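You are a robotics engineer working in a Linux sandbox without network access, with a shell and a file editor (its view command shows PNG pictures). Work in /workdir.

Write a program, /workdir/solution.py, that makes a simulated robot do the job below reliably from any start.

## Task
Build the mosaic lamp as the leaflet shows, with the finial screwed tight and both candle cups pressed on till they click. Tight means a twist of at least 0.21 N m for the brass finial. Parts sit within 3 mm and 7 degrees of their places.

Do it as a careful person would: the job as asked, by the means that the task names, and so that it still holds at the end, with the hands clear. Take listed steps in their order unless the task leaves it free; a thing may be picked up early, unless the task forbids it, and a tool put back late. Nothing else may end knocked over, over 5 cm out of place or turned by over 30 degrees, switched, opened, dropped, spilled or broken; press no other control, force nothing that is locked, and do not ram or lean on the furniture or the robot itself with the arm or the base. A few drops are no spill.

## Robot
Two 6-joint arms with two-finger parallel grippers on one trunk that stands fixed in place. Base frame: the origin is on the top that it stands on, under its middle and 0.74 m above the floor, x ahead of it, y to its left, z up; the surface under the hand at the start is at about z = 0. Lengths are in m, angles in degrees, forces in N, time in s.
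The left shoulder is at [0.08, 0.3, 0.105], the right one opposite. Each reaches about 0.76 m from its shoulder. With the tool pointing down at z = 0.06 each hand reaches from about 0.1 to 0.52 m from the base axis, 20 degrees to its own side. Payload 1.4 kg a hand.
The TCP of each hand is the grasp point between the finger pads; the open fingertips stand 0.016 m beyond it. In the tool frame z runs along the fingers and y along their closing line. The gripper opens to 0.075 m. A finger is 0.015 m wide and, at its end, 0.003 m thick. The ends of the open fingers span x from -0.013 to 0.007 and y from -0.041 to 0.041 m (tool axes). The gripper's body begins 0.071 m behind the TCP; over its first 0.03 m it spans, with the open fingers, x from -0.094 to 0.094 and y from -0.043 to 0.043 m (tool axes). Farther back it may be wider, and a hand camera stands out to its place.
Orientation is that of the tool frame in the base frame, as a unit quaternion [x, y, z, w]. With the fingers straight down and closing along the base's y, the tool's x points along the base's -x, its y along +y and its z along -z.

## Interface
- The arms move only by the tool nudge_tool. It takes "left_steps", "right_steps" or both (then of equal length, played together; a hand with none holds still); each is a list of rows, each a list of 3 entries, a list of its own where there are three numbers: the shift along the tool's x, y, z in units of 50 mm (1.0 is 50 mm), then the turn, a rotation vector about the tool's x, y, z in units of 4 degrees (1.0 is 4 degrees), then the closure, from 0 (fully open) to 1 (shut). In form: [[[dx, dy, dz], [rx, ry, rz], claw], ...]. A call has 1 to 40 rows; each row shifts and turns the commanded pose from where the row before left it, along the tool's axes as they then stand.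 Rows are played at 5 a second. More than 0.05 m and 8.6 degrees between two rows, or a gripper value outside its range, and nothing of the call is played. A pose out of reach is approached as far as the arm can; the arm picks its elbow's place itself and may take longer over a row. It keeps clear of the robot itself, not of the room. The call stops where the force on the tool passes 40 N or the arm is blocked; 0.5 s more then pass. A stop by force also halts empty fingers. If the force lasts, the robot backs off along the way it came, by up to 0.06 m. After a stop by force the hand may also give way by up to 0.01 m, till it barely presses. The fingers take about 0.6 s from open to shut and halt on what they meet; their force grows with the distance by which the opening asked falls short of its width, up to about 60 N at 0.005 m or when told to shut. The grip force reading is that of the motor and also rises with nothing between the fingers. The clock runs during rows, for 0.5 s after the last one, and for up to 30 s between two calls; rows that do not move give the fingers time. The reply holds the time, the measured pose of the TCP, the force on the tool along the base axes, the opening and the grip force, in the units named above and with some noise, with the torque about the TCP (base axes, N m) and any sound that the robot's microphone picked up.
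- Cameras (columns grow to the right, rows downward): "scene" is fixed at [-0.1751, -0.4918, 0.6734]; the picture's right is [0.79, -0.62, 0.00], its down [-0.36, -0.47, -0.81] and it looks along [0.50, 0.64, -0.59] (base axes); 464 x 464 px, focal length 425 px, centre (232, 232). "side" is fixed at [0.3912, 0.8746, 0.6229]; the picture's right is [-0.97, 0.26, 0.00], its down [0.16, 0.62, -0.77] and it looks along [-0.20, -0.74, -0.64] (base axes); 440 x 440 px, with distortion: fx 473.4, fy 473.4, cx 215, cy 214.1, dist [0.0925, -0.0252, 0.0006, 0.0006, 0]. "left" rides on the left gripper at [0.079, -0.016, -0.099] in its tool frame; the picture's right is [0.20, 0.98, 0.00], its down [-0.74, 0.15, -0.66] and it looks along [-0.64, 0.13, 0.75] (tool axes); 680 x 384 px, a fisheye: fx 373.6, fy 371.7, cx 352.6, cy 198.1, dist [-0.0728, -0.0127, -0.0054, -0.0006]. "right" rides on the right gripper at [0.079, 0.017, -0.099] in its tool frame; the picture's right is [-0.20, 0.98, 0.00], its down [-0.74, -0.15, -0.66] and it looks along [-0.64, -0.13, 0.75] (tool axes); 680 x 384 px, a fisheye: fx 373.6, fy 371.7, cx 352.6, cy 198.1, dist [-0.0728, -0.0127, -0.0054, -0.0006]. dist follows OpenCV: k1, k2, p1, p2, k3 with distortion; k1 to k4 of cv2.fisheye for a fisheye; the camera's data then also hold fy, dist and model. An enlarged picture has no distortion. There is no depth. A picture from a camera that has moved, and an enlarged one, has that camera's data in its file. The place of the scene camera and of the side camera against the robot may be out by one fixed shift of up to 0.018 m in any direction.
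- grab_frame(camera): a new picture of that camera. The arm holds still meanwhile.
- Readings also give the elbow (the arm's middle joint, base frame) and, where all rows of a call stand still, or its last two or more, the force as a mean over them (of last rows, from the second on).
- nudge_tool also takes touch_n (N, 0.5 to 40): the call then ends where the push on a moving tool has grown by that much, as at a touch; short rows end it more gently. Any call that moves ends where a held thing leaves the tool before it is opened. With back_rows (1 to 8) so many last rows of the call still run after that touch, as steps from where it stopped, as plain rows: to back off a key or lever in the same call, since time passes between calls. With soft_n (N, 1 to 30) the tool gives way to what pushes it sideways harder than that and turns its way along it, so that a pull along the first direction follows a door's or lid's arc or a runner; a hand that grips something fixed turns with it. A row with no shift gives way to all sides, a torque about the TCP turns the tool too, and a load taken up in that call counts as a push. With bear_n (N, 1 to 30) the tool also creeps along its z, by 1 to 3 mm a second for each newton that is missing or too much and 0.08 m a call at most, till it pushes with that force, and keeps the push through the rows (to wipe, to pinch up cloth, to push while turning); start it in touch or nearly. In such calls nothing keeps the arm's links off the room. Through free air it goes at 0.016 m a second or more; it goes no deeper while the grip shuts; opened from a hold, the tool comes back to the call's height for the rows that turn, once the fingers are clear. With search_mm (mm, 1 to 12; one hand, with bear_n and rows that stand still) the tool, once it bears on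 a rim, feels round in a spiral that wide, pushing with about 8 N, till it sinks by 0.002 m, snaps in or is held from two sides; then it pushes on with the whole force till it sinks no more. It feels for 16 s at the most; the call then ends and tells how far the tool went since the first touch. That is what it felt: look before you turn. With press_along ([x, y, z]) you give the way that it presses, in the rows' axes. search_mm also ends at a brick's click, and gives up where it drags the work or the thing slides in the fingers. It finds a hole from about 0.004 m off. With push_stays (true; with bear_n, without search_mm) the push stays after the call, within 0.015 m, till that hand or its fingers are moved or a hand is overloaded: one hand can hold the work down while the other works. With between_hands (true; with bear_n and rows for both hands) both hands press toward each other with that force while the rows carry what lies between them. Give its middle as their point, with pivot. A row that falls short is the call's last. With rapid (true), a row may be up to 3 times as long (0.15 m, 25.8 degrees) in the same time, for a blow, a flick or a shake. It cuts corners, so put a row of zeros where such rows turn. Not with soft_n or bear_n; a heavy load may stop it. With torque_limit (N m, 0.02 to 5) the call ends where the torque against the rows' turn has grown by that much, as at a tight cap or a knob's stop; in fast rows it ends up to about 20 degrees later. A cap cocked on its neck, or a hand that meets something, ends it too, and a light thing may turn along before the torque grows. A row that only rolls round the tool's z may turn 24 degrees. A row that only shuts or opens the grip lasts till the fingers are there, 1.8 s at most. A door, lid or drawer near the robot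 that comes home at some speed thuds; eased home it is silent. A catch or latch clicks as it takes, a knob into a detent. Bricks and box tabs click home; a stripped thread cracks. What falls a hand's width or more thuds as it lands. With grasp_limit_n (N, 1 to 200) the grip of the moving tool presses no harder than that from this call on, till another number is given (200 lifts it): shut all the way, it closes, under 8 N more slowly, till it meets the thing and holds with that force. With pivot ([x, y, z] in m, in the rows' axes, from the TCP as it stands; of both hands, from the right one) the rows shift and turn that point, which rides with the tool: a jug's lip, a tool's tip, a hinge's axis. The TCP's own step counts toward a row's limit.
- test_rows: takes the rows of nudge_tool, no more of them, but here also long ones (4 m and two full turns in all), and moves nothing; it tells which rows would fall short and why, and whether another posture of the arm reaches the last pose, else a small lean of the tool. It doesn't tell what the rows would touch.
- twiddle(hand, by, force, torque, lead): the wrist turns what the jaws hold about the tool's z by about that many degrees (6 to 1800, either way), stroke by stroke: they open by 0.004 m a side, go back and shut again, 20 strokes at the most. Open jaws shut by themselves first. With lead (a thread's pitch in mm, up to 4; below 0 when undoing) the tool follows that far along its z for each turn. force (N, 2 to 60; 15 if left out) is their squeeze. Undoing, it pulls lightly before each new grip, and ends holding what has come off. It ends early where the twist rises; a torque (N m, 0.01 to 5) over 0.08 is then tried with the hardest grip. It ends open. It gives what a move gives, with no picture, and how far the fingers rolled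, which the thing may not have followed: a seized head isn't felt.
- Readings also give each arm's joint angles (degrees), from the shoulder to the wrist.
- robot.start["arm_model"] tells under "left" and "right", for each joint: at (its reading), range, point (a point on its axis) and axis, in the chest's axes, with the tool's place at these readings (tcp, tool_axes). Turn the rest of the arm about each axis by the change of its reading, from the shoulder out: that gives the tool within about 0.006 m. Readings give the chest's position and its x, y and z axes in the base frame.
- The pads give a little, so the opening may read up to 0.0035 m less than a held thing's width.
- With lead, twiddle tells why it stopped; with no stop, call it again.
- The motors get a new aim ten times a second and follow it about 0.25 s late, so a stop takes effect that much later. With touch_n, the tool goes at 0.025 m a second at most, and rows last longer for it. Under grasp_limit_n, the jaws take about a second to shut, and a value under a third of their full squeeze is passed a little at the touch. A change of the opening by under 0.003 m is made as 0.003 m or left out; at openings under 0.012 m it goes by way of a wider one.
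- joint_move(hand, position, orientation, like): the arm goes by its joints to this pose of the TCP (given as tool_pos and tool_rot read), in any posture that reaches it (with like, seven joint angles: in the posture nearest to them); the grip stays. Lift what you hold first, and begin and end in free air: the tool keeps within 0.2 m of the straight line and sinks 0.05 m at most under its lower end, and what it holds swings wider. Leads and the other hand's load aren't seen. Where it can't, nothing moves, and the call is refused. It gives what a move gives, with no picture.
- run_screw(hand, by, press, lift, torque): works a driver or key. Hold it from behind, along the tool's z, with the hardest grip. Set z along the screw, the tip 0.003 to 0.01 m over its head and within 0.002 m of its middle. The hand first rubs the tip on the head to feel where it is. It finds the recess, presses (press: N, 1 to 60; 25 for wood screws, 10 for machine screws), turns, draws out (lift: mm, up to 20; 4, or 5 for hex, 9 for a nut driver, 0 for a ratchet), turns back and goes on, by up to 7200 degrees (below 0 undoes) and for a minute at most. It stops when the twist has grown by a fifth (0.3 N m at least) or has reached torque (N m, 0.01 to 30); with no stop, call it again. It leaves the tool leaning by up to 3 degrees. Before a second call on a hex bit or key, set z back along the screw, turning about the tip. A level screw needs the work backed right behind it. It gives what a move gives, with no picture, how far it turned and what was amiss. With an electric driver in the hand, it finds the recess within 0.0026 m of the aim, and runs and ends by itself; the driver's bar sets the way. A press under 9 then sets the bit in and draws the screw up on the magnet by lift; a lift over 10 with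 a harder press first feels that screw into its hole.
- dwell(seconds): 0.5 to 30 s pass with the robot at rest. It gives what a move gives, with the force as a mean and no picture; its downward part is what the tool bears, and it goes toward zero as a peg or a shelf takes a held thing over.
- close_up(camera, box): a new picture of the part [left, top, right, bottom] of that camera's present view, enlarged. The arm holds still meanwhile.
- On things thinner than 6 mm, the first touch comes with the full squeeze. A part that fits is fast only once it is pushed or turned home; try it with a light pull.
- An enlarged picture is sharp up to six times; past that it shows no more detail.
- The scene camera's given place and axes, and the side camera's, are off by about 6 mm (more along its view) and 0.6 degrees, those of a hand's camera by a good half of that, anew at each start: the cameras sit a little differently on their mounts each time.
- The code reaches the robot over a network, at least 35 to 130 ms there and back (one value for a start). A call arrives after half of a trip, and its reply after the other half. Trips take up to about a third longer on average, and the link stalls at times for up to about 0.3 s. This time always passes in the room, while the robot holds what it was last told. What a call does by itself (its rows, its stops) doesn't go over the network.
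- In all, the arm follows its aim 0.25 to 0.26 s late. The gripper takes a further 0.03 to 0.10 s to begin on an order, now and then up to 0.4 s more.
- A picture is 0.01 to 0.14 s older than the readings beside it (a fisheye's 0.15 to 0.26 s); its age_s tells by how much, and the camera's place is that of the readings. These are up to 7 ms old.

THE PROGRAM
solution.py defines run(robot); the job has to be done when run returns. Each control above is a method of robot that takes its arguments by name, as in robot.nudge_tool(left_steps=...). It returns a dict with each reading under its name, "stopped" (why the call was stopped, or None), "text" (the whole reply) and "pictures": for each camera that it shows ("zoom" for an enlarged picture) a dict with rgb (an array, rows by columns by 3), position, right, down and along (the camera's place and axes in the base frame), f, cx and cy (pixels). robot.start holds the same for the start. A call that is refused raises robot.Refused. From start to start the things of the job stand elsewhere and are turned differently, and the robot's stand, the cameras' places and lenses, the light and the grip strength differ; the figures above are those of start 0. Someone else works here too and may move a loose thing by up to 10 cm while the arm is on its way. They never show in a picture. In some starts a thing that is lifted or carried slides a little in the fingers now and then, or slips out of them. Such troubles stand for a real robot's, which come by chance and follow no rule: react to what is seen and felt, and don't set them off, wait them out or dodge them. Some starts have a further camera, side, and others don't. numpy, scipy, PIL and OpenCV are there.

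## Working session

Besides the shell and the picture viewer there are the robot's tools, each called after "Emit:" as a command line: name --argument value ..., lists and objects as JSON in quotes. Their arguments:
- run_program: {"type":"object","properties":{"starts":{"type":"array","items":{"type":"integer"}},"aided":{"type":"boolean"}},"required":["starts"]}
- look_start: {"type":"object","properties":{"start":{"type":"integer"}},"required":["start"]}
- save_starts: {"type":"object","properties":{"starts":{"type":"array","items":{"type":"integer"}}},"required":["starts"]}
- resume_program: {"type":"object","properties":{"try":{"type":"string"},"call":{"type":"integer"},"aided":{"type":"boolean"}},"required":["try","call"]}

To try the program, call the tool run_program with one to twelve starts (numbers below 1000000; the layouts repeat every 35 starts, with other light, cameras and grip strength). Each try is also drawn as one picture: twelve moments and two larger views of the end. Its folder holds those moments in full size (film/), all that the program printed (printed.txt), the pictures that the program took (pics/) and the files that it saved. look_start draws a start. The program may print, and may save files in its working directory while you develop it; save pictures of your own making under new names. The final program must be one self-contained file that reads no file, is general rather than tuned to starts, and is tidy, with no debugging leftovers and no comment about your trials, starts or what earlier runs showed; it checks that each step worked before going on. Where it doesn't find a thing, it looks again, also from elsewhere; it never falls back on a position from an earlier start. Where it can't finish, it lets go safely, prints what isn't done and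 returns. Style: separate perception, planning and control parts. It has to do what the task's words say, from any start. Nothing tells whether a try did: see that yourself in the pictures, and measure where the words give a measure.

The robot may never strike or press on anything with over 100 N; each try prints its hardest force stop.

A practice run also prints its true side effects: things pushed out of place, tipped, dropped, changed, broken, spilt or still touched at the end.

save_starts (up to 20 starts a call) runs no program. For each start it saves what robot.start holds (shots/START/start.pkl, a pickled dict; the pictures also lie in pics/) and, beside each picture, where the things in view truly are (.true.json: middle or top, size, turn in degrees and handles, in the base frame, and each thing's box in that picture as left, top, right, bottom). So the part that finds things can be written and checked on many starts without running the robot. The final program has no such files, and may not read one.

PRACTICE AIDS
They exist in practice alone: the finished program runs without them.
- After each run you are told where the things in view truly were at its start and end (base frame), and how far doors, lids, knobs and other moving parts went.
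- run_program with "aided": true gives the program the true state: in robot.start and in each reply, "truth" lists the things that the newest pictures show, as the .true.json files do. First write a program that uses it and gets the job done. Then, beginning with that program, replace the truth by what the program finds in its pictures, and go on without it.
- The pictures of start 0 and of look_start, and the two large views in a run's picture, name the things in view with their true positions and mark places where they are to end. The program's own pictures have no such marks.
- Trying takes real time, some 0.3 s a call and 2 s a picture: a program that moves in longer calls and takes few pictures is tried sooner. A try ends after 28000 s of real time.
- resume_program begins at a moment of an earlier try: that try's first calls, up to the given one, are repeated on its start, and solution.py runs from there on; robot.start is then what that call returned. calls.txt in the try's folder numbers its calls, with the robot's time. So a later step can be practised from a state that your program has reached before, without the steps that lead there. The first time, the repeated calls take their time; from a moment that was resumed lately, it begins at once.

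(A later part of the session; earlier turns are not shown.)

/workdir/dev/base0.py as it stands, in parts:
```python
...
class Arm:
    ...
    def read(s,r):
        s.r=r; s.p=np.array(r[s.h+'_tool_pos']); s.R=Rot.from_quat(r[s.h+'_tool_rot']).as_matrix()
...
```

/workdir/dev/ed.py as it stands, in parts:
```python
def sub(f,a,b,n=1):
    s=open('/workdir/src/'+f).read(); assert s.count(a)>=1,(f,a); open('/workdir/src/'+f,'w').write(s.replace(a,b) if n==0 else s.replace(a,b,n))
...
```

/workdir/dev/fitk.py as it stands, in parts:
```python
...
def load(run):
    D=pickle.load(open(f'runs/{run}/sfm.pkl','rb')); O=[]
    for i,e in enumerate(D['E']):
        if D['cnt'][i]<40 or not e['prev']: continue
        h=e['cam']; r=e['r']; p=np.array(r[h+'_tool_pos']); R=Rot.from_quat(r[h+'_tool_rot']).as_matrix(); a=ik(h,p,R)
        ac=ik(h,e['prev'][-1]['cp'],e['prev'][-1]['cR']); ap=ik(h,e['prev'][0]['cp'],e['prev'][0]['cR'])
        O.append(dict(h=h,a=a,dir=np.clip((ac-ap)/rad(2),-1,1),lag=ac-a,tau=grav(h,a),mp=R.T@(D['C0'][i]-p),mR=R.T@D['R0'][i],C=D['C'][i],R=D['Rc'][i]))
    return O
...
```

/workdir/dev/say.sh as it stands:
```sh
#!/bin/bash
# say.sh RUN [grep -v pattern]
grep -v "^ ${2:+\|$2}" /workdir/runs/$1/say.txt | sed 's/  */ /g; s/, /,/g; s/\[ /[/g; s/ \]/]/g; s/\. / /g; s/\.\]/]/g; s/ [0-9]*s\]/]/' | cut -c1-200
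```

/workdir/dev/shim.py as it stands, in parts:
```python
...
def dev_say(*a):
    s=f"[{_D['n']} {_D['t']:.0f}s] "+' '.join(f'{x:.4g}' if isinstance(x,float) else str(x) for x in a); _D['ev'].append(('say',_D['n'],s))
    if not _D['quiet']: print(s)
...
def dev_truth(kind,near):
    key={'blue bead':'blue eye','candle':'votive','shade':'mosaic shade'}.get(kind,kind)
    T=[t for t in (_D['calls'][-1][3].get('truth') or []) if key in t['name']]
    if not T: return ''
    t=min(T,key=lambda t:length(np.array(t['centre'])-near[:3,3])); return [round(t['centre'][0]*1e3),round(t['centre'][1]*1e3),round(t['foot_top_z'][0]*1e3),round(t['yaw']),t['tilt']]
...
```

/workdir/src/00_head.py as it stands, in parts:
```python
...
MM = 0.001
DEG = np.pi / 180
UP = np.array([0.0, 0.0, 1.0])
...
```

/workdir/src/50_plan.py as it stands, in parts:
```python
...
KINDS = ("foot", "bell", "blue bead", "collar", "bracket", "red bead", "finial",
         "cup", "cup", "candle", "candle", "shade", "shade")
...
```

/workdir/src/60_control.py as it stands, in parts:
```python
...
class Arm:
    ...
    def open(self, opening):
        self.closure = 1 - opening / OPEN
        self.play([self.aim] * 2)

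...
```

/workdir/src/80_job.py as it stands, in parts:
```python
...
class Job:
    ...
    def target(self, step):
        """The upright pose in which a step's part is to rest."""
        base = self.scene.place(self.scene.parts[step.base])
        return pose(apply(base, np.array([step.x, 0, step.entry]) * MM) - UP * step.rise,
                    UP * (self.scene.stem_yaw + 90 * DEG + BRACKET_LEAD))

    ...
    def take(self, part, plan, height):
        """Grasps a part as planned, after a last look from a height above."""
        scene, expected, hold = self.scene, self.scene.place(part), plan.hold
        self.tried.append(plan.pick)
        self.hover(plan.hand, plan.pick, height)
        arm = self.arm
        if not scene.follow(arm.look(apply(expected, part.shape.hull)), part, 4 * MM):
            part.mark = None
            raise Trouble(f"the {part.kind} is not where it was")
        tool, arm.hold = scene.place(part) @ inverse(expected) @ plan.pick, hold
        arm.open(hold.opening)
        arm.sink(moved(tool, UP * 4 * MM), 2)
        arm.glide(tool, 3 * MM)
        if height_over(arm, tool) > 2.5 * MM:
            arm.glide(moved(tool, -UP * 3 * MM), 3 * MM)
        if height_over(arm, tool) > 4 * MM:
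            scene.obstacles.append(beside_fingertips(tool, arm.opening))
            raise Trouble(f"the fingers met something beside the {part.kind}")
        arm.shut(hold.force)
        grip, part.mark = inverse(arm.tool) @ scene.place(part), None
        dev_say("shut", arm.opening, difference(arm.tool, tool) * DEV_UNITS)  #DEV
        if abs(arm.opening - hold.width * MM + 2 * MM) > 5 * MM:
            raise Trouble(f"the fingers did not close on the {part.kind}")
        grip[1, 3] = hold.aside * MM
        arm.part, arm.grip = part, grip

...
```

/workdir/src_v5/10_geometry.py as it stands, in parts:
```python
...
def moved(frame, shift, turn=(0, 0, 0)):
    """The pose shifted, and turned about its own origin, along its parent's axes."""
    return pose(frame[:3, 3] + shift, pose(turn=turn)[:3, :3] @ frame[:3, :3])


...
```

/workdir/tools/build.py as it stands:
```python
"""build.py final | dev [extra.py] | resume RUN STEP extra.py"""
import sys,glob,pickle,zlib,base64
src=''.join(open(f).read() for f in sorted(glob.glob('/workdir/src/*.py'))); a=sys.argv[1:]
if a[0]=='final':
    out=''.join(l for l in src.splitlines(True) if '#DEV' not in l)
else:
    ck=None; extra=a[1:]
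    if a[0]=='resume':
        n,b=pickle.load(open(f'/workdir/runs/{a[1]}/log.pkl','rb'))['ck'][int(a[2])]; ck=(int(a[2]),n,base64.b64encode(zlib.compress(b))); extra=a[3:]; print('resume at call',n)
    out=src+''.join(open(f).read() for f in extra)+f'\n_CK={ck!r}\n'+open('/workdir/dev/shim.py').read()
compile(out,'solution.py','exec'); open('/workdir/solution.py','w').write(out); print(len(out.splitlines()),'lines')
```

```bash
cd /workdir; for r in $(ls runs | grep '^022'); do echo $r; dev/say.sh $r 'confirm\|scene\| off '; done
```

```text
022_start1030
[78] anyhow cup right 26.6 10 0.77 0.77
[86] shut 0.0013 [-0.2 -0.3 -0.4 -0.2 -0 -0.1]
[86] T shut [181,-278,4,91,0]
[87] T up [183,-277,58,91,1] 0.0013
[88] T carried [220,-151,177,41,3] 0.0013
[88] aside [171.8 -282.1 3.5] 0.04097
[93] lowered [-1.3 -0.1 1.3 -0.2 0.6 -0.2] [-0.8 -2 4.2]
[96] T down [181,-277,4,81,0]
[97] anyhow cup right 26.6 10 0.79 0.79
[105] shut 0.0036 [0.7 0.4 -0.2 0.1 0.2 -0]
[105] T shut [183,-387,4,88,0]
[106] T up [184,-387,58,88,0] 0.0036
[107] T carried [223,-147,175,128,2] 0.0036
[108] aside [169.5 -391.8 3.6] 0.02587
[113] lowered [0.9 -0.4 1.1 -0 -0 -0] [-0.4 -0.8 4.8]
[116] T down [184,-387,4,86,0]
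[117] anyhow cup right 26.6 10 0.74 0.76
[120] TROUBLE the cup is not where it was
[121] anyhow cup right 26.6 10 0.77 0.78
[129] shut 0.0015 [1.2 -1 0.5 -0.3 -0.6 -0.3]
[129] T shut [183,-389,3,93,2]
[130] T up [184,-391,52,93,6] 0.0013
[131] T carried [222,-153,168,114,9] 0.0013
[132] aside [168.8 -391.3 3.6] 0.02286
[137] lowered [0.9 -4 2.4 -0.8 -0.2 -0] [-1.1 -0.7 5.1]
[140] T down [179,-390,4,75,0]
022_start135
[101] anyhow cup right 26.6 0 0.71 0.76
[109] shut 0.0014 [-0.5 -0.1 -0.3 -0.3 0.3 0.1]
[109] T shut [165,-288,4,97,0]
[110] T up [166,-288,55,97,3] 0.0014
[111] T carried [219,-135,171,74,15] 0.0014
[111] aside [164.7 -286.2 3.5] 0.03184
[116] lowered [0.9 -0.6 1.1 -0.1 -0.2 0] [0.1 0.4 4.6]
[119] T down [166,-288,4,107,0]
[120] anyhow cup right 26.6 5 0.82 0.82
[128] shut 0.0031 [-0.1 -0.6 0.1 -0 0.2 0.1]
[128] T shut [171,-397,4,92,0]
[129] T up [172,-397,58,92,0] 0.0032
[130] T carried [219,-134,178,119,9] 0.0032
[130] aside [168.6 -396 3.7] 0.03191
[135] lowered [-0.2 1 1.2 -0 -0 0.1] [0.5 -0.2 3.8]
[138] T down [172,-394,4,93,0]
[171] anyhow cup right 26.6 -5 0.76 0.76
[179] shut 0.0029 [-0.5 -1.5 -0.4 -0.4 0 0]
[179] T shut [166,-293,3,119,2]
[180] T up [167,-293,57,119,2] 0.0031
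[181] T carried [217,-135,169,68,21] 0.0029
[181] aside [164.9 -284.3 3.5] 0.03019
[186] lowered [0 0.7 1.6 -0 -0.2 -0.1] [-0.2 0.5 3]
[189] T down [165,-290,4,128,0]
[190] anyhow cup right 26.6 5 0.81 0.82
[198] shut 0.0025 [-0.6 1 -0.2 0 -0.2 0.1]
[198] T shut [169,-395,4,98,0]
[199] T up [170,-395,56,98,2] 0.0023
[200] T carried [218,-136,175,105,9] 0.0023
[200] aside [168.8 -394.6 3.6] 0.02832
[205] lowered [0.5 -1.3 1.3 -0.6 -0.1 0.1] [0.1 -0.3 6.8]
[208] T down [170,-397,4,78,0]
022_start20
[80] anyhow cup right 26.6 10 0.74 0.74
[89] shut 0.0026 [-0.6 -0.5 -1.6 -0.1 0.2 0]
[89] T shut [174,-281,3,95,1]
[90] T up [174,-282,56,96,1] 0.0026
[91] T carried [223,-147,178,35,5] 0.0026
[91] aside [167.2 -279.8 3.6] 0.03694
[96] lowered [0.5 0.1 1.3 -0.1 -0.1 0.4] [1.2 -0.1 5.9]
[99] T down [174,-280,4,75,0]
[100] anyhow cup right 26.6 10 0.79 0.79
[109] shut 0.0035 [-0 -0.4 0.9 -0 0.1 0.1]
[109] T shut [178,-390,4,92,0]
[110] T up [177,-390,57,92,1] 0.0035
[111] T carried [224,-146,177,131,4] 0.0035
[111] aside [168.7 -389.5 3.6] 0.0276
[116] lowered [-0 -0.6 1.2 0.1 0 0.2] [-0.4 -0.6 5.3]
[119] T down [178,-389,4,91,0]
[121] anyhow cup right 26.6 10 0.73 0.75
[129] shut 0.0035 [0.4 0.6 -0.9 0.1 0.4 0]
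[129] T shut [175,-280,4,74,0]
[130] T up [175,-279,56,74,0] 0.0035
[131] T carried [225,-143,176,52,4] 0.0035
[131] aside [168 -278 3.6] 0.03504
[136] lowered [0.8 0.1 2.1 0.1 0.1 -0.2] [0.4 0.7 3.9]
[139] T down [175,-277,4,94,0]
[140] anyhow cup right 26.6 5 0.83 0.83
[148] shut 0.0012 [0.7 0.3 -1.1 -0 0.1 -0.1]
[148] T shut [178,-389,4,93,0]
[149] T up [180,-390,55,93,1] 0.0012
[150] T carried [224,-146,175,112,9] 0.0012
[150] aside [169.8 -388.3 3.5] 0.02445
[155] lowered [0.7 -1.5 2.2 -0.2 -0.1 0.1] [-0.2 0 7.5]
[158] T down [181,-390,4,84,0]
022_start3
[80] anyhow cup right 26.6 10 0.76 0.76
[89] shut 0 [0 -0.4 -0.5 -0.1 0.1 -0.2]
[89] T shut [224,-311,4,86,0]
[90] T up [224,-311,4,86,0] 0
[91] T carried [224,-311,4,86,0] 0
[91] aside [161.7 -284.1 3.5] 0.02726
[96] lowered [-1.2 1.4 -1.8 0.7 0.4 -0.1] [-0.4 0.5 1.7]
[99] T down [226,-311,4,88,0]
[100] anyhow cup right 26.6 10 0.78 0.78
[108] shut 0.0035 [-0.7 -0.1 -1.5 0 0.2 -0.2]
[108] T shut [177,-390,4,93,0]
[109] T up [176,-391,58,93,0] 0.0035
[110] T carried [221,-146,177,139,2] 0.0035
[110] aside [160.1 -393.9 3.4] 0.02634
[115] lowered [0.5 -0.2 1.5 0.1 -0.2 0] [-0.6 -0.5 5.2]
[118] T down [177,-390,4,93,0]
[122] anyhow cup right 26.6 10 0.73 0.77
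[125] TROUBLE the cup is not where it was
[126] anyhow cup right 26.6 10 0.75 0.77
[134] shut 0.0012 [-0.5 0.1 -0.3 0.1 -0 -0]
[134] T shut [178,-390,4,93,0]
[135] T up [177,-390,56,92,1] 0.0012
[136] T carried [224,-146,175,118,3] 0.0012
[136] aside [162.3 -393 3.3] 0.02402
[141] lowered [0.1 -1.8 2.2 -0.4 0 0.1] [0.5 -1.3 5.7]
[144] T down [179,-392,4,72,0]
```

```bash
cd /workdir && python3 - <<'E'
import pickle
L=pickle.load(open('/workdir/runs/022_start3/log.pkl','rb'))
for n,name,k,r in L['calls']:
    if 80<=n<=89: print(n,name,[x['centre'] for x in r.get('truth',[]) if 'cup' in x['name']],[(e[2],round(e[3],2)) for e in L['ev'] if e[0]=='fit' and e[1]==n])
E
cat > /tmp/e.py <<'E'
exec(open('dev/ed.py').read())
sub('80_job.py','if abs(arm.opening - hold.width * MM + 2 * MM) > 5 * MM:','if not max(hold.width - 7, 0.5) < arm.opening / MM < hold.width + 3:')
E
python3 /tmp/e.py
```

```text
80 test_rows [[0.178, -0.28, 0.018], [0.178, -0.39, 0.018]] []
81 nudge_tool [[0.178, -0.28, 0.018], [0.178, -0.39, 0.018]] []
82 nudge_tool [[0.178, -0.28, 0.018], [0.178, -0.39, 0.018]] []
83 nudge_tool [[0.178, -0.28, 0.018], [0.178, -0.39, 0.018]] []
84 close_up [[0.178, -0.28, 0.018], [0.178, -0.39, 0.018]] [('cup', 0.67), ('cup', 0.67), ('cup', 0.67), ('cup', 0.27), ('cup', 0.26)]
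85 nudge_tool [[0.178, -0.28, 0.018], [0.178, -0.39, 0.018]] []
86 nudge_tool [[0.224, -0.311, 0.018], [0.178, -0.39, 0.018]] []
87 nudge_tool [[0.224, -0.311, 0.018], [0.178, -0.39, 0.018]] []
88 nudge_tool [[0.224, -0.311, 0.018], [0.178, -0.39, 0.018]] []
89 nudge_tool [[0.224, -0.311, 0.018], [0.178, -0.39, 0.018]] []
```

```bash
cd /workdir && grep -n "hold.width" src/80_job.py && cat > dev/x_skew.py <<'E'

_seat=Job.seat
def _skewed(self,step):
    at=_seat(self,step)
    if KINDS[step.part]=='bracket' and not _D.get('trued'):
        at=moved(at,0,UP*4.5*DEG*_D.setdefault('sign',(-1)**_D['n']))
    return at
Job.seat=_skewed
_true=Job.true_up
def _true_up(self,step):
    _D['trued']=True; _true(self,step); dev_say('T trued',dev_truth('bracket',self.target(step)))
Job.true_up=_true_up
E
python3 tools/build.py dev dev/x_skew.py
```

```text
194:        if not max(hold.width - 7, 0.5) < arm.opening / MM < hold.width + 3:
2384 lines
```

Emit:
run_program --starts '[1030,26,30,31,32,33,34,211,217,235]' --aided true

```text
start 1030: the program ran to its end; ended at 1127 s after 583 calls; force stops 0; side effects: none; picture: runs/023_start1030/film.png
truly, at the start (base frame, m): brass bell middle [0.335, 0.27, 0.02], turned -90.0 degrees; blue eye bead middle [0.185, 0.19, 0.021], turned -90.0 degrees; brass collar middle [0.335, 0.11, 0.01], turned -90.0 degrees; two-armed bracket middle [0.26, 0.195, 0.016], turned -90.0 degrees; red bead middle [0.185, 0.275, 0.016], turned -90.0 degrees; votive candle middle [0.261, -0.316, 0.02], turned 26.0 degrees; mosaic shade middle [0.342, -0.275, 0.039], turned -89.0 degrees; votive candle middle [0.253, -0.38, 0.02], turned -69.0 degrees; mosaic shade middle [0.344, -0.385, 0.039], turned -89.0 degrees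; brass finial middle [0.185, 0.11, 0.024], turned 90.0 degrees; candle cup middle [0.18, -0.277, 0.018], turned 91.0 degrees; candle cup middle [0.182, -0.387, 0.018], turned 91.0 degrees; yellow t-shirt middle [0.335, 0.434, 0.035], its own corners (two of the hem, then the upper outer ends) [[0.356, 0.344, 0.014], [0.369, 0.429, 0.002], [0.407, 0.504, 0.001], [0.245, 0.395, 0.004]], the middle of its top edge [0.294, 0.52, 0.004], 22% lying open; green shade tray middle [0.263, -0.331, 0.007], turned -89.0 degrees; green stem tray middle [0.26, 0.195, 0.007], turned -90.0 degrees; lamp leaflet middle [0.513, -0.105, 0.133], turned -91.0 degrees
truly, at the end (base frame, m): brass bell middle [0.284, -0.071, 0.046], turned -170.0 degrees; blue eye bead middle [0.285, -0.069, 0.079], turned 120.0 degrees; brass collar middle [0.286, -0.07, 0.102], turned -71.0 degrees; two-armed bracket middle [0.285, -0.07, 0.12], turned -90.0 degrees; red bead middle [0.285, -0.07, 0.136], turned 147.0 degrees; votive candle middle [0.284, 0.01, 0.153], turned 76.0 degrees; mosaic shade middle [0.284, 0.01, 0.175], turned -50.0 degrees; votive candle middle [0.284, -0.149, 0.153], turned 69.0 degrees; mosaic shade middle [0.283, -0.15, 0.175], turned 6.0 degrees; brass finial middle [0.285, -0.07, 0.167], turned 40.0 degrees; candle cup middle [0.285, 0.01, 0.133], turned -155.0 degrees; candle cup middle [0.285, -0.15, 0.133], turned 146.0 degrees; green shade tray middle [0.263, -0.331, 0.007], turned -89.0 degrees; yellow t-shirt middle [0.335, 0.434, 0.035], its own corners (two of the hem, then the upper outer ends) [[0.356, 0.344, 0.014], [0.369, 0.429, 0.002], [0.407, 0.504, 0.001], [0.245, 0.395, 0.004]], the middle of its top edge [0.294, 0.52, 0.004], 22% lying open; orange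 napkin middle [0.319, -0.567, 0.018], its own corners [[0.327, -0.548, 0.001], [0.421, -0.593, 0.001], [0.231, -0.557, 0.04], [0.183, -0.553, 0.001]], 22% lying open; green stem tray middle [0.26, 0.195, 0.007], turned -90.0 degrees
Attempt 1 at the red bead failed: the right arm was stopped on its way.
Attempt 1 at the candle failed: the candle is not where it was.
The lamp is built.
[582 1122s] placed 1 [-0.9 -0.1 -0.2  0.1 -0.1  0. ] [284, 10, 140, -50, 0] | real 2367 s

start 26: the program ran to its end; ended at 1123 s after 571 calls; force stops 0; side effects: none; picture: runs/023_start26/film.png
truly, at the start (base frame, m): brass bell middle [0.335, 0.27, 0.02], turned -90.0 degrees; blue eye bead middle [0.185, 0.19, 0.021], turned -90.0 degrees; brass collar middle [0.335, 0.11, 0.01], turned -90.0 degrees; two-armed bracket middle [0.261, 0.218, 0.016], turned -86.0 degrees; red bead middle [0.185, 0.275, 0.016], turned -90.0 degrees; votive candle middle [0.265, -0.307, 0.02], turned -94.0 degrees; mosaic shade middle [0.329, -0.272, 0.039], turned -89.0 degrees; votive candle middle [0.262, -0.387, 0.02], turned -122.0 degrees; mosaic shade middle [0.331, -0.382, 0.039], turned -89.0 degrees; brass finial middle [0.185, 0.11, 0.024], turned 90.0 degrees; candle cup middle [0.167, -0.275, 0.018], turned 91.0 degrees; candle cup middle [0.169, -0.385, 0.018], turned 91.0 degrees; yellow t-shirt middle [0.335, 0.434, 0.035], its own corners (two of the hem, then the upper outer ends) [[0.356, 0.344, 0.014], [0.369, 0.429, 0.002], [0.407, 0.504, 0.001], [0.245, 0.395, 0.004]], the middle of its top edge [0.294, 0.52, 0.004], 22% lying open; green shade tray middle [0.25, -0.328, 0.007], turned -89.0 degrees; green stem tray middle [0.26, 0.195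, 0.007], turned -90.0 degrees; lamp leaflet middle [0.504, -0.055, 0.133], turned -91.0 degrees
truly, at the end (base frame, m): brass bell middle [0.284, -0.07, 0.046], turned -175.0 degrees; blue eye bead middle [0.285, -0.07, 0.079], turned -98.0 degrees; brass collar middle [0.285, -0.07, 0.102], turned -110.0 degrees; two-armed bracket middle [0.285, -0.07, 0.12], turned -89.0 degrees; red bead middle [0.284, -0.07, 0.136], turned 51.0 degrees; votive candle middle [0.285, -0.149, 0.153], turned -102.0 degrees; mosaic shade middle [0.283, 0.01, 0.175], turned -57.0 degrees; votive candle middle [0.283, 0.01, 0.153], turned -59.0 degrees; mosaic shade middle [0.284, -0.15, 0.175], turned -6.0 degrees; brass finial middle [0.285, -0.07, 0.167], turned 38.0 degrees; candle cup middle [0.285, -0.15, 0.133], turned -80.0 degrees; candle cup middle [0.284, 0.01, 0.133], turned -117.0 degrees; yellow t-shirt middle [0.335, 0.434, 0.035], its own corners (two of the hem, then the upper outer ends) [[0.356, 0.344, 0.014], [0.369, 0.429, 0.002], [0.407, 0.504, 0.001], [0.245, 0.395, 0.004]], the middle of its top edge [0.294, 0.52, 0.004], 22% lying open; green shade tray middle [0.25, -0.328, 0.007], turned -89.0 degrees; orange napkin middle [0.319, -0.567, 0.018], its own corners [[0.327, -0.548, 0.001], [0.421, -0.593, 0.001], [0.231, -0.557, 0.04], [0.183, -0.553, 0.001]], 22% lying open; green stem tray middle [0.26, 0.195, 0.007], turned -90.0 degrees
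Attempt 1 at the bell failed: the bell is not where it was.
The lamp is built.
[570 1118s] placed 1 [-0.2 -0.2 -0.6  0.  -0.1 -0. ] [283, 10, 140, -57, 0] | real 2357 s

start 30: the program ran to its end; ended at 1057 s after 555 calls; force stops 0; side effects: none; picture: runs/023_start30/film.png
truly, at the start (base frame, m): brass bell middle [0.335, 0.27, 0.02], turned -90.0 degrees; blue eye bead middle [0.185, 0.19, 0.021], turned -90.0 degrees; brass collar middle [0.335, 0.11, 0.01], turned -90.0 degrees; two-armed bracket middle [0.26, 0.195, 0.016], turned -90.0 degrees; red bead middle [0.185, 0.275, 0.016], turned -90.0 degrees; votive candle middle [0.26, -0.281, 0.02], turned 153.0 degrees; mosaic shade middle [0.327, -0.278, 0.039], turned -87.0 degrees; votive candle middle [0.251, -0.392, 0.02], turned -87.0 degrees; mosaic shade middle [0.333, -0.388, 0.039], turned -87.0 degrees; brass finial middle [0.185, 0.11, 0.024], turned 90.0 degrees; candle cup middle [0.166, -0.286, 0.018], turned 93.0 degrees; candle cup middle [0.171, -0.396, 0.018], turned 93.0 degrees; yellow t-shirt middle [0.335, 0.434, 0.035], its own corners (two of the hem, then the upper outer ends) [[0.356, 0.344, 0.014], [0.369, 0.429, 0.002], [0.407, 0.504, 0.001], [0.245, 0.395, 0.004]], the middle of its top edge [0.294, 0.52, 0.004], 22% lying open; green shade tray middle [0.25, -0.337, 0.007], turned -87.0 degrees; green stem tray middle [0.26, 0.195, 0.007], turned -90.0 degrees; lamp foot middle [0.285, -0.07, 0.08], turned -90.0 degrees
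truly, at the end (base frame, m): brass bell middle [0.284, -0.07, 0.046], turned -169.0 degrees; blue eye bead middle [0.286, -0.07, 0.079], turned -130.0 degrees; brass collar middle [0.285, -0.071, 0.102], turned -100.0 degrees; two-armed bracket middle [0.285, -0.07, 0.12], turned -90.0 degrees; red bead middle [0.285, -0.07, 0.136], turned -120.0 degrees; votive candle middle [0.284, -0.15, 0.153], turned 174.0 degrees; mosaic shade middle [0.284, 0.01, 0.175], turned -56.0 degrees; votive candle middle [0.283, 0.01, 0.153], turned -26.0 degrees; mosaic shade middle [0.284, -0.15, 0.175], turned -6.0 degrees; brass finial middle [0.285, -0.07, 0.167], turned 49.0 degrees; candle cup middle [0.285, -0.15, 0.133], turned -26.0 degrees; candle cup middle [0.284, 0.01, 0.133], turned -107.0 degrees; green shade tray middle [0.25, -0.337, 0.007], turned -87.0 degrees; yellow t-shirt middle [0.335, 0.434, 0.035], its own corners (two of the hem, then the upper outer ends) [[0.356, 0.344, 0.014], [0.369, 0.429, 0.002], [0.407, 0.504, 0.001], [0.245, 0.395, 0.004]], the middle of its top edge [0.294, 0.52, 0.004], 22% lying open; orange napkin middle [0.319, -0.567, 0.018], its own corners [[0.327, -0.548, 0.001], [0.421, -0.593, 0.001], [0.231, -0.557, 0.04], [0.183, -0.553, 0.001]], 22% lying open; green stem tray middle [0.26, 0.195, 0.007], turned -90.0 degrees
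The lamp is built.
[554 1052s] placed 1 [-0.2 -0.2 -0.5  0.2  0.   0. ] [284, 10, 140, -56, 0] | real 2164 s

start 31: the program ran to its end; ended at 1075 s after 576 calls; force stops 0; side effects: none; picture: runs/023_start31/film.png
truly, at the start (base frame, m): brass bell middle [0.335, 0.27, 0.02], turned -90.0 degrees; blue eye bead middle [0.185, 0.19, 0.021], turned -90.0 degrees; brass collar middle [0.335, 0.11, 0.01], turned -90.0 degrees; two-armed bracket middle [0.26, 0.195, 0.016], turned -90.0 degrees; red bead middle [0.185, 0.275, 0.016], turned -90.0 degrees; votive candle middle [0.258, -0.28, 0.02], turned -90.0 degrees; mosaic shade middle [0.34, -0.28, 0.039], turned -90.0 degrees; votive candle middle [0.263, -0.356, 0.02], turned 83.0 degrees; mosaic shade middle [0.34, -0.39, 0.039], turned -90.0 degrees; brass finial middle [0.185, 0.11, 0.024], turned 90.0 degrees; candle cup middle [0.178, -0.28, 0.018], turned 90.0 degrees; candle cup middle [0.178, -0.39, 0.018], turned 90.0 degrees; yellow t-shirt middle [0.335, 0.434, 0.035], its own corners (two of the hem, then the upper outer ends) [[0.356, 0.344, 0.014], [0.369, 0.429, 0.002], [0.407, 0.504, 0.001], [0.245, 0.395, 0.004]], the middle of its top edge [0.294, 0.52, 0.004], 22% lying open; green shade tray middle [0.26, -0.335, 0.007], turned -90.0 degrees; green stem tray middle [0.26, 0.195, 0.007], turned -90.0 degrees; lamp foot middle [0.285, -0.07, 0.08], turned -90.0 degrees
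truly, at the end (base frame, m): brass bell middle [0.284, -0.069, 0.046], turned 180.0 degrees; blue eye bead middle [0.286, -0.07, 0.079], turned -130.0 degrees; brass collar middle [0.286, -0.07, 0.102], turned -70.0 degrees; two-armed bracket middle [0.285, -0.07, 0.12], turned -90.0 degrees; red bead middle [0.286, -0.071, 0.136], turned -120.0 degrees; votive candle middle [0.284, 0.01, 0.153], turned 12.0 degrees; mosaic shade middle [0.285, 0.01, 0.175], turned -70.0 degrees; votive candle middle [0.285, -0.149, 0.153], turned 153.0 degrees; mosaic shade middle [0.285, -0.15, 0.175], turned 1.0 degrees; brass finial middle [0.285, -0.07, 0.167], turned 50.0 degrees; candle cup middle [0.286, -0.15, 0.133], turned -81.0 degrees; candle cup middle [0.285, 0.01, 0.133], turned -111.0 degrees; green shade tray middle [0.26, -0.335, 0.007], turned -90.0 degrees; yellow t-shirt middle [0.335, 0.434, 0.035], its own corners (two of the hem, then the upper outer ends) [[0.356, 0.344, 0.014], [0.369, 0.429, 0.002], [0.407, 0.504, 0.001], [0.245, 0.395, 0.004]], the middle of its top edge [0.294, 0.52, 0.004], 22% lying open; orange napkin middle [0.319, -0.567, 0.018], its own corners [[0.327, -0.548, 0.001], [0.421, -0.593, 0.001], [0.231, -0.557, 0.04], [0.183, -0.553, 0.001]], 22% lying open; green stem tray middle [0.26, 0.195, 0.007], turned -90.0 degrees
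Attempt 1 at the bell failed: the bell is not where it was.
The lamp is built.
[575 1070s] placed 1 [ 0.3 -0.  -0.4  0.2 -0.  -0. ] [285, 10, 140, -70, 0] | real 2354 s

start 32: the program ran to its end; ended at 2750 s after 1306 calls; force stops 0; side effects: none; picture: runs/023_start32/film.png
truly, at the start (base frame, m): brass bell middle [0.335, 0.27, 0.02], turned -90.0 degrees; blue eye bead middle [0.185, 0.19, 0.021], turned -90.0 degrees; brass collar middle [0.335, 0.11, 0.01], turned -90.0 degrees; two-armed bracket middle [0.26, 0.195, 0.016], turned -90.0 degrees; red bead middle [0.185, 0.275, 0.016], turned -90.0 degrees; votive candle middle [0.24, -0.312, 0.02], turned 91.0 degrees; mosaic shade middle [0.33, -0.285, 0.039], turned -92.0 degrees; votive candle middle [0.245, -0.393, 0.02], turned -92.0 degrees; mosaic shade middle [0.327, -0.395, 0.039], turned -92.0 degrees; brass finial middle [0.185, 0.11, 0.024], turned 90.0 degrees; candle cup middle [0.168, -0.28, 0.018], turned 88.0 degrees; candle cup middle [0.165, -0.39, 0.018], turned 88.0 degrees; yellow t-shirt middle [0.335, 0.434, 0.035], its own corners (two of the hem, then the upper outer ends) [[0.356, 0.344, 0.014], [0.369, 0.429, 0.002], [0.407, 0.504, 0.001], [0.245, 0.395, 0.004]], the middle of its top edge [0.294, 0.52, 0.004], 22% lying open; green shade tray middle [0.249, -0.338, 0.007], turned -92.0 degrees; green stem tray middle [0.26, 0.195, 0.007], turned -90.0 degrees; lamp foot middle [0.285, -0.07, 0.08], turned -90.0 degrees
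truly, at the end (base frame, m): brass bell middle [0.284, -0.07, 0.046], turned -169.0 degrees; blue eye bead middle [0.285, -0.07, 0.079], turned 11.0 degrees; brass collar middle [0.285, -0.071, 0.102], turned -100.0 degrees; two-armed bracket middle [0.285, -0.07, 0.12], turned -90.0 degrees; red bead middle [0.285, -0.071, 0.136], turned 49.0 degrees; votive candle middle [0.24, -0.312, 0.02], turned 91.0 degrees; mosaic shade middle [0.33, -0.285, 0.039], turned -92.0 degrees; votive candle middle [0.245, -0.393, 0.02], turned -92.0 degrees; mosaic shade middle [0.327, -0.395, 0.039], turned -92.0 degrees; brass finial middle [0.285, -0.07, 0.167], turned 45.0 degrees; candle cup middle [0.284, -0.15, 0.133], turned -156.0 degrees; candle cup middle [0.181, -0.337, 0.022], turned 67.0 degrees; green shade tray middle [0.249, -0.338, 0.007], turned -92.0 degrees; yellow t-shirt middle [0.335, 0.434, 0.035], its own corners (two of the hem, then the upper outer ends) [[0.356, 0.344, 0.014], [0.369, 0.429, 0.002], [0.407, 0.504, 0.001], [0.245, 0.395, 0.004]], the middle of its top edge [0.294, 0.52, 0.004], 22% lying open; orange napkin middle [0.319, -0.567, 0.018], its own corners [[0.327, -0.548, 0.001], [0.421, -0.593, 0.001], [0.231, -0.557, 0.04], [0.183, -0.553, 0.001]], 22% lying open; green stem tray middle [0.26, 0.195, 0.007], turned -90.0 degrees
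Attempt 1 at the cup failed: the part slipped out of the fingers.
Attempt 1 at the cup failed: the fingers did not close on the cup.
Attempt 2 at the cup failed: the cup is nowhere to be seen.
Stopped, as the cup is nowhere to be seen.  Not built in: cup, candle, candle, shade, shade.
[1269 2668s] settle [(32, -392), (148, -191)] [] | real 5335 s

start 33: the program ran to its end; ended at 1155 s after 585 calls; force stops 0; side effects: none; picture: runs/023_start33/film.png
truly, at the start (base frame, m): brass bell middle [0.335, 0.27, 0.02], turned -90.0 degrees; blue eye bead middle [0.185, 0.19, 0.021], turned -90.0 degrees; brass collar middle [0.335, 0.11, 0.01], turned -90.0 degrees; two-armed bracket middle [0.26, 0.195, 0.016], turned -90.0 degrees; red bead middle [0.185, 0.275, 0.016], turned -90.0 degrees; votive candle middle [0.248, -0.309, 0.02], turned -137.0 degrees; mosaic shade middle [0.333, -0.279, 0.039], turned -92.0 degrees; votive candle middle [0.246, -0.386, 0.02], turned -92.0 degrees; mosaic shade middle [0.328, -0.389, 0.039], turned -92.0 degrees; brass finial middle [0.185, 0.11, 0.024], turned 90.0 degrees; candle cup middle [0.171, -0.272, 0.018], turned 88.0 degrees; candle cup middle [0.166, -0.382, 0.018], turned 88.0 degrees; yellow t-shirt middle [0.335, 0.434, 0.035], its own corners (two of the hem, then the upper outer ends) [[0.356, 0.344, 0.014], [0.369, 0.429, 0.002], [0.407, 0.504, 0.001], [0.245, 0.395, 0.004]], the middle of its top edge [0.294, 0.52, 0.004], 22% lying open; green shade tray middle [0.25, -0.331, 0.007], turned -92.0 degrees; green stem tray middle [0.26, 0.195, 0.007], turned -90.0 degrees; lamp leaflet middle [0.513, -0.085, 0.133], turned -93.0 degrees
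truly, at the end (base frame, m): brass bell middle [0.286, -0.07, 0.046], turned -158.0 degrees; blue eye bead middle [0.285, -0.071, 0.079], turned 15.0 degrees; brass collar middle [0.286, -0.071, 0.102], turned -90.0 degrees; two-armed bracket middle [0.285, -0.07, 0.12], turned -91.0 degrees; red bead middle [0.285, -0.07, 0.136], turned 42.0 degrees; votive candle middle [0.283, -0.15, 0.153], turned -155.0 degrees; mosaic shade middle [0.285, 0.01, 0.175], turned -57.0 degrees; votive candle middle [0.285, 0.01, 0.153], turned -31.0 degrees; mosaic shade middle [0.284, -0.15, 0.175], turned -72.0 degrees; brass finial middle [0.285, -0.07, 0.167], turned 46.0 degrees; candle cup middle [0.284, -0.15, 0.133], turned -152.0 degrees; candle cup middle [0.286, 0.01, 0.133], turned -131.0 degrees; yellow t-shirt middle [0.335, 0.434, 0.035], its own corners (two of the hem, then the upper outer ends) [[0.356, 0.344, 0.014], [0.369, 0.429, 0.002], [0.407, 0.504, 0.001], [0.245, 0.395, 0.004]], the middle of its top edge [0.294, 0.52, 0.004], 22% lying open; green shade tray middle [0.25, -0.331, 0.007], turned -92.0 degrees; orange napkin middle [0.319, -0.567, 0.018], its own corners [[0.327, -0.548, 0.001], [0.421, -0.593, 0.001], [0.231, -0.557, 0.04], [0.183, -0.553, 0.001]], 22% lying open; green stem tray middle [0.26, 0.195, 0.007], turned -90.0 degrees
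The lamp is built.
[584 1150s] placed 1 [-0.3 -0.3 -0.4  0.2 -0.1  0. ] [285, 10, 140, -57, 0] | real 2395 s

start 34: the program ran to its end; ended at 1049 s after 537 calls; force stops 0; side effects: none; picture: runs/023_start34/film.png
truly, at the start (base frame, m): brass bell middle [0.335, 0.27, 0.02], turned -90.0 degrees; blue eye bead middle [0.185, 0.19, 0.021], turned -90.0 degrees; brass collar middle [0.335, 0.11, 0.01], turned -90.0 degrees; two-armed bracket middle [0.26, 0.195, 0.016], turned -90.0 degrees; red bead middle [0.185, 0.275, 0.016], turned -90.0 degrees; votive candle middle [0.273, -0.288, 0.02], turned -104.0 degrees; mosaic shade middle [0.35, -0.259, 0.039], turned -92.0 degrees; votive candle middle [0.262, -0.353, 0.02], turned 79.0 degrees; mosaic shade middle [0.346, -0.368, 0.039], turned -92.0 degrees; brass finial middle [0.185, 0.11, 0.024], turned 90.0 degrees; candle cup middle [0.188, -0.252, 0.018], turned 88.0 degrees; candle cup middle [0.184, -0.362, 0.018], turned 88.0 degrees; yellow t-shirt middle [0.335, 0.434, 0.035], its own corners (two of the hem, then the upper outer ends) [[0.356, 0.344, 0.014], [0.369, 0.429, 0.002], [0.407, 0.504, 0.001], [0.245, 0.395, 0.004]], the middle of its top edge [0.294, 0.52, 0.004], 22% lying open; green shade tray middle [0.268, -0.31, 0.007], turned -92.0 degrees; green stem tray middle [0.26, 0.195, 0.007], turned -90.0 degrees; lamp foot middle [0.285, -0.07, 0.08], turned -90.0 degrees
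truly, at the end (base frame, m): brass bell middle [0.284, -0.07, 0.046], turned 171.0 degrees; blue eye bead middle [0.285, -0.069, 0.079], turned 120.0 degrees; brass collar middle [0.286, -0.071, 0.102], turned -90.0 degrees; two-armed bracket middle [0.285, -0.07, 0.12], turned -90.0 degrees; red bead middle [0.286, -0.07, 0.136], turned 60.0 degrees; votive candle middle [0.284, 0.01, 0.153], turned -73.0 degrees; mosaic shade middle [0.284, 0.01, 0.175], turned -71.0 degrees; votive candle middle [0.284, -0.149, 0.153], turned 89.0 degrees; mosaic shade middle [0.284, -0.15, 0.175], turned -11.0 degrees; brass finial middle [0.285, -0.07, 0.167], turned 36.0 degrees; candle cup middle [0.285, -0.15, 0.133], turned 179.0 degrees; candle cup middle [0.285, 0.01, 0.133], turned 119.0 degrees; yellow t-shirt middle [0.335, 0.434, 0.035], its own corners (two of the hem, then the upper outer ends) [[0.356, 0.344, 0.014], [0.369, 0.429, 0.002], [0.407, 0.504, 0.001], [0.245, 0.395, 0.004]], the middle of its top edge [0.294, 0.52, 0.004], 22% lying open; green shade tray middle [0.268, -0.31, 0.007], turned -92.0 degrees; orange napkin middle [0.319, -0.567, 0.018], its own corners [[0.327, -0.548, 0.001], [0.421, -0.593, 0.001], [0.231, -0.557, 0.04], [0.183, -0.553, 0.001]], 22% lying open; green stem tray middle [0.26, 0.195, 0.007], turned -90.0 degrees
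The lamp is built.
[536 1044s] placed 1 [-0.1  0.4 -0.5  0.1 -0.  -0. ] [284, 10, 140, -71, 0] | real 2214 s

start 211: the program ran to its end; ended at 1029 s after 474 calls; force stops 0; side effects: none; picture: runs/023_start211/film.png
truly, at the start (base frame, m): brass bell middle [0.385, 0.52, 0.02], turned -90.0 degrees; blue eye bead middle [0.235, 0.44, 0.021], turned -90.0 degrees; brass collar middle [0.385, 0.36, 0.01], turned -90.0 degrees; two-armed bracket middle [0.31, 0.445, 0.016], turned -90.0 degrees; red bead middle [0.235, 0.525, 0.016], turned -90.0 degrees; votive candle middle [0.29, -0.034, 0.02], turned -92.0 degrees; mosaic shade middle [0.372, -0.038, 0.039], turned -92.0 degrees; votive candle middle [0.285, -0.144, 0.02], turned -92.0 degrees; mosaic shade middle [0.367, -0.148, 0.039], turned -92.0 degrees; brass finial middle [0.235, 0.36, 0.024], turned 90.0 degrees; candle cup middle [0.21, -0.031, 0.018], turned 88.0 degrees; candle cup middle [0.206, -0.141, 0.018], turned 88.0 degrees; orange napkin middle [0.369, -0.317, 0.018], its own corners [[0.377, -0.298, 0.001], [0.471, -0.343, 0.001], [0.281, -0.307, 0.04], [0.233, -0.303, 0.001]], 22% lying open; lamp foot middle [0.335, 0.18, 0.08], turned -90.0 degrees; lamp leaflet middle [0.57, 0.205, 0.133], turned -86.0 degrees; green stem tray middle [0.31, 0.445, 0.007], turned -90.0 degrees
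truly, at the end (base frame, m): brass bell middle [0.335, 0.179, 0.046], turned -150.0 degrees; blue eye bead middle [0.335, 0.179, 0.079], turned -159.0 degrees; brass collar middle [0.335, 0.18, 0.102], turned -120.0 degrees; two-armed bracket middle [0.335, 0.18, 0.12], turned 90.0 degrees; red bead middle [0.335, 0.179, 0.136], turned 179.0 degrees; votive candle middle [0.334, 0.1, 0.153], turned -112.0 degrees; mosaic shade middle [0.372, -0.038, 0.039], turned -92.0 degrees; votive candle middle [0.291, -0.052, 0.02], turned -85.0 degrees; mosaic shade middle [0.367, -0.148, 0.039], turned -92.0 degrees; brass finial middle [0.335, 0.18, 0.167], turned 75.0 degrees; candle cup middle [0.335, 0.1, 0.133], turned 78.0 degrees; candle cup middle [0.335, 0.26, 0.133], turned 89.0 degrees; green stem tray middle [0.31, 0.445, 0.007], turned -90.0 degrees; orange napkin middle [0.369, -0.317, 0.018], its own corners [[0.377, -0.298, 0.001], [0.471, -0.343, 0.001], [0.281, -0.307, 0.04], [0.233, -0.303, 0.001]], 22% lying open; lamp foot middle [0.335, 0.18, 0.08], turned -90.0 degrees; yellow t-shirt middle [0.385, 0.684, 0.035], its own corners (two of the hem, then the upper outer ends) [[0.406, 0.594, 0.014], [0.419, 0.679, 0.002], [0.457, 0.754, 0.001], [0.295, 0.645, 0.004]], the middle of its top edge [0.344, 0.77, 0.004], 22% lying open
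Attempt 1 at the candle failed: the fingers did not close on the candle.
Attempt 2 at the candle failed: no hand can reach the candle.
Attempt 3 at the candle failed: no hand can reach the candle.
Attempt 4 at the candle failed: no hand can reach the candle.
Attempt 5 at the candle failed: no hand can reach the candle.
Attempt 6 at the candle failed: no hand can reach the candle.
Attempt 7 at the candle failed: no hand can reach the candle.
Attempt 8 at the candle failed: no hand can reach the candle.
Stopped, as the candle cannot be built in.  Not built in: candle, shade, shade.
[473 1012s] TROUBLE no hand can reach the candle [291, -52, 4, -85, 0] | real 2259 s

start 217: the program ran to its end; ended at 1141 s after 543 calls; force stops 0; side effects: none; picture: runs/023_start217/film.png
truly, at the start (base frame, m): brass bell middle [0.385, 0.52, 0.02], turned -90.0 degrees; blue eye bead middle [0.235, 0.44, 0.021], turned -90.0 degrees; brass collar middle [0.385, 0.36, 0.01], turned -90.0 degrees; two-armed bracket middle [0.31, 0.445, 0.016], turned -90.0 degrees; red bead middle [0.235, 0.525, 0.016], turned -90.0 degrees; votive candle middle [0.303, -0.038, 0.02], turned -90.0 degrees; mosaic shade middle [0.385, -0.039, 0.039], turned -90.0 degrees; votive candle middle [0.289, -0.09, 0.02], turned -177.0 degrees; mosaic shade middle [0.384, -0.149, 0.039], turned -90.0 degrees; brass finial middle [0.235, 0.36, 0.024], turned 90.0 degrees; candle cup middle [0.223, -0.038, 0.018], turned 90.0 degrees; candle cup middle [0.222, -0.148, 0.018], turned 90.0 degrees; orange napkin middle [0.369, -0.317, 0.018], its own corners [[0.377, -0.298, 0.001], [0.471, -0.343, 0.001], [0.281, -0.307, 0.04], [0.233, -0.303, 0.001]], 22% lying open; lamp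 foot middle [0.335, 0.18, 0.08], turned -90.0 degrees; green stem tray middle [0.31, 0.445, 0.007], turned -90.0 degrees; lamp leaflet middle [0.551, 0.152, 0.133], turned -91.0 degrees
truly, at the end (base frame, m): brass bell middle [0.334, 0.18, 0.046], turned -159.0 degrees; blue eye bead middle [0.336, 0.18, 0.079], turned 77.0 degrees; brass collar middle [0.335, 0.18, 0.102], turned -118.0 degrees; two-armed bracket middle [0.335, 0.18, 0.12], turned 90.0 degrees; red bead middle [0.334, 0.179, 0.136], turned 180.0 degrees; votive candle middle [0.334, 0.101, 0.153], turned -40.0 degrees; mosaic shade middle [0.335, 0.1, 0.175], turned -100.0 degrees; votive candle middle [0.334, 0.261, 0.153], turned -126.0 degrees; mosaic shade middle [0.336, 0.261, 0.175], turned -50.0 degrees; brass finial middle [0.335, 0.18, 0.167], turned -25.0 degrees; candle cup middle [0.335, 0.26, 0.133], turned 90.0 degrees; candle cup middle [0.334, 0.1, 0.133], turned 139.0 degrees; green stem tray middle [0.31, 0.445, 0.007], turned -90.0 degrees; orange napkin middle [0.369, -0.317, 0.018], its own corners [[0.377, -0.298, 0.001], [0.471, -0.343, 0.001], [0.281, -0.307, 0.04], [0.233, -0.303, 0.001]], 22% lying open; lamp foot middle [0.335, 0.18, 0.08], turned -90.0 degrees; yellow t-shirt middle [0.385, 0.684, 0.035], its own corners (two of the hem, then the upper outer ends) [[0.406, 0.594, 0.014], [0.419, 0.679, 0.002], [0.457, 0.754, 0.001], [0.295, 0.645, 0.004]], the middle of its top edge [0.344, 0.77, 0.004], 22% lying open
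Attempt 1 at the collar failed: the collar is not where it was.
The lamp is built.
[542 1138s] placed 1 [ 0.2  0.8 -0.3  0.1  0.   0. ] [336, 261, 140, -50, 0] | real 2441 s

start 235: the program ran to its end; ended at 1195 s after 539 calls; force stops 0; side effects: none; picture: runs/023_start235/film.png
truly, at the start (base frame, m): brass bell middle [0.385, 0.52, 0.02], turned -90.0 degrees; blue eye bead middle [0.235, 0.44, 0.021], turned -90.0 degrees; brass collar middle [0.385, 0.36, 0.01], turned -90.0 degrees; two-armed bracket middle [0.31, 0.445, 0.016], turned -90.0 degrees; red bead middle [0.235, 0.525, 0.016], turned -90.0 degrees; votive candle middle [0.309, -0.031, 0.02], turned -90.0 degrees; mosaic shade middle [0.391, -0.031, 0.039], turned -90.0 degrees; votive candle middle [0.298, -0.13, 0.02], turned 145.0 degrees; mosaic shade middle [0.391, -0.141, 0.039], turned -90.0 degrees; brass finial middle [0.235, 0.36, 0.024], turned 90.0 degrees; candle cup middle [0.229, -0.031, 0.018], turned 90.0 degrees; candle cup middle [0.229, -0.141, 0.018], turned 90.0 degrees; orange napkin middle [0.369, -0.317, 0.018], its own corners [[0.377, -0.298, 0.001], [0.471, -0.343, 0.001], [0.281, -0.307, 0.04], [0.233, -0.303, 0.001]], 22% lying open; lamp foot middle [0.335, 0.18, 0.08], turned -90.0 degrees; green stem tray middle [0.31, 0.445, 0.007], turned -90.0 degrees; lamp leaflet middle [0.553, 0.151, 0.133], turned -88.0 degrees
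truly, at the end (base frame, m): brass bell middle [0.336, 0.18, 0.046], turned -159.0 degrees; blue eye bead middle [0.335, 0.18, 0.079], turned 83.0 degrees; brass collar middle [0.335, 0.179, 0.102], turned -121.0 degrees; two-armed bracket middle [0.335, 0.18, 0.12], turned 90.0 degrees; red bead middle [0.335, 0.179, 0.136], turned 159.0 degrees; votive candle middle [0.335, 0.26, 0.153], turned -89.0 degrees; mosaic shade middle [0.335, 0.101, 0.175], turned -110.0 degrees; votive candle middle [0.336, 0.101, 0.153], turned 156.0 degrees; mosaic shade middle [0.334, 0.261, 0.175], turned -49.0 degrees; brass finial middle [0.335, 0.18, 0.167], turned -24.0 degrees; candle cup middle [0.335, 0.26, 0.133], turned 92.0 degrees; candle cup middle [0.335, 0.1, 0.133], turned 158.0 degrees; green stem tray middle [0.31, 0.445, 0.007], turned -90.0 degrees; orange napkin middle [0.369, -0.317, 0.018], its own corners [[0.377, -0.298, 0.001], [0.471, -0.343, 0.001], [0.281, -0.307, 0.04], [0.233, -0.303, 0.001]], 22% lying open; lamp foot middle [0.335, 0.18, 0.08], turned -90.0 degrees; yellow t-shirt middle [0.385, 0.684, 0.035], its own corners (two of the hem, then the upper outer ends) [[0.406, 0.594, 0.014], [0.419, 0.679, 0.002], [0.457, 0.754, 0.001], [0.295, 0.645, 0.004]], the middle of its top edge [0.344, 0.77, 0.004], 22% lying open
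The lamp is built.
[538 1192s] placed 1 [-1.1  0.4 -0.4  0.1  0.   0. ] [334, 261, 140, -49, 0] | real 2472 s
```

```bash
cd /workdir && python3 tools/build.py final; for r in $(ls runs | grep '^023'); do echo $r; dev/say.sh $r | sed -n '/step 3 /,/step 4 /p' | grep "placed\|TROUBLE\|trued"; done
```

```text
2264 lines
023_start1030
[215] placed 1 [-0.5 -0.2 -0.1 0.1 -0.3 -4.9] [285,-70,108,-95,0]
[231] placed 1 [-0.7 0.1 -0.2 0.1 -0.8 0.2] [285,-70,108,-90,0]
[231] T trued [285,-70,108,-90,0]
023_start211
[213] placed 1 [-0 0.3 -0.3 -0 0.3 3.8] [335,180,108,94,0]
[230] placed 1 [0 -0.4 -0.6 -0 0.5 0.2] [335,180,108,91,0]
[230] T trued [335,180,108,91,0]
023_start217
[234] placed 1 [-0 -0.2 -0.4 0 0.4 3.9] [335,180,108,94,0]
[250] placed 1 [-0.2 -0.1 -0.4 -0.1 0.4 -0.1] [335,180,108,90,0]
[250] T trued [335,180,108,90,0]
023_start235
[221] placed 1 [-0.2 -0.3 0 0 0.4 -4.5] [335,180,108,86,0]
[237] placed 1 [-0.3 0.1 -0.2 -0 0.4 -1.3] [335,180,108,89,0]
[253] placed 1 [0.1 0.2 -0.2 0 0.6 0.4] [335,180,108,91,0]
[253] T trued [335,180,108,91,0]
023_start26
[245] placed 1 [0.1 0.2 -0.4 -0 -0 -4.7] [285,-70,108,-94,0]
[263] placed 1 [-0 0.3 -0.5 -0.1 -0.1 -0.1] [285,-70,108,-89,0]
[263] T trued [285,-70,108,-89,0]
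023_start30
[217] placed 1 [-0.2 -0.1 -0.1 0.1 -0.1 4.4] [285,-70,108,-85,0]
[233] placed 1 [-0.3 -0 -0.3 0.1 -0.2 -0.3] [285,-70,108,-89,0]
[233] T trued [285,-70,108,-89,0]
023_start31
[244] placed 1 [-0.6 0.6 0.1 0 -0.8 1.7] [285,-70,108,-88,0]
[260] placed 1 [-0.7 0.5 -0 0.1 -0.7 0.3] [285,-70,108,-89,0]
[260] T trued [285,-70,108,-89,0]
023_start32
[220] placed 1 [-0.1 0.2 -0.2 -0.1 0 -4.5] [285,-70,108,-94,0]
[239] placed 1 [-0.4 0.5 -0.4 -0.1 -0.2 -0.1] [285,-70,108,-90,0]
[239] T trued [285,-70,108,-90,0]
023_start33
[223] placed 1 [-0.1 -0.1 -0.3 -0.1 -0.2 -4.4] [285,-70,108,-94,0]
[241] placed 1 [-0 0.4 -0.4 -0.2 -0.2 -0.5] [285,-70,108,-90,0]
[241] T trued [285,-70,108,-90,0]
023_start34
[226] placed 1 [-0.1 0.2 -0.1 -0.2 -0.5 1.6] [285,-70,108,-88,0]
[244] placed 1 [-0.1 -0.2 -0 -0.3 -0.6 0.1] [285,-70,108,-89,0]
[244] T trued [285,-70,108,-89,0]
```

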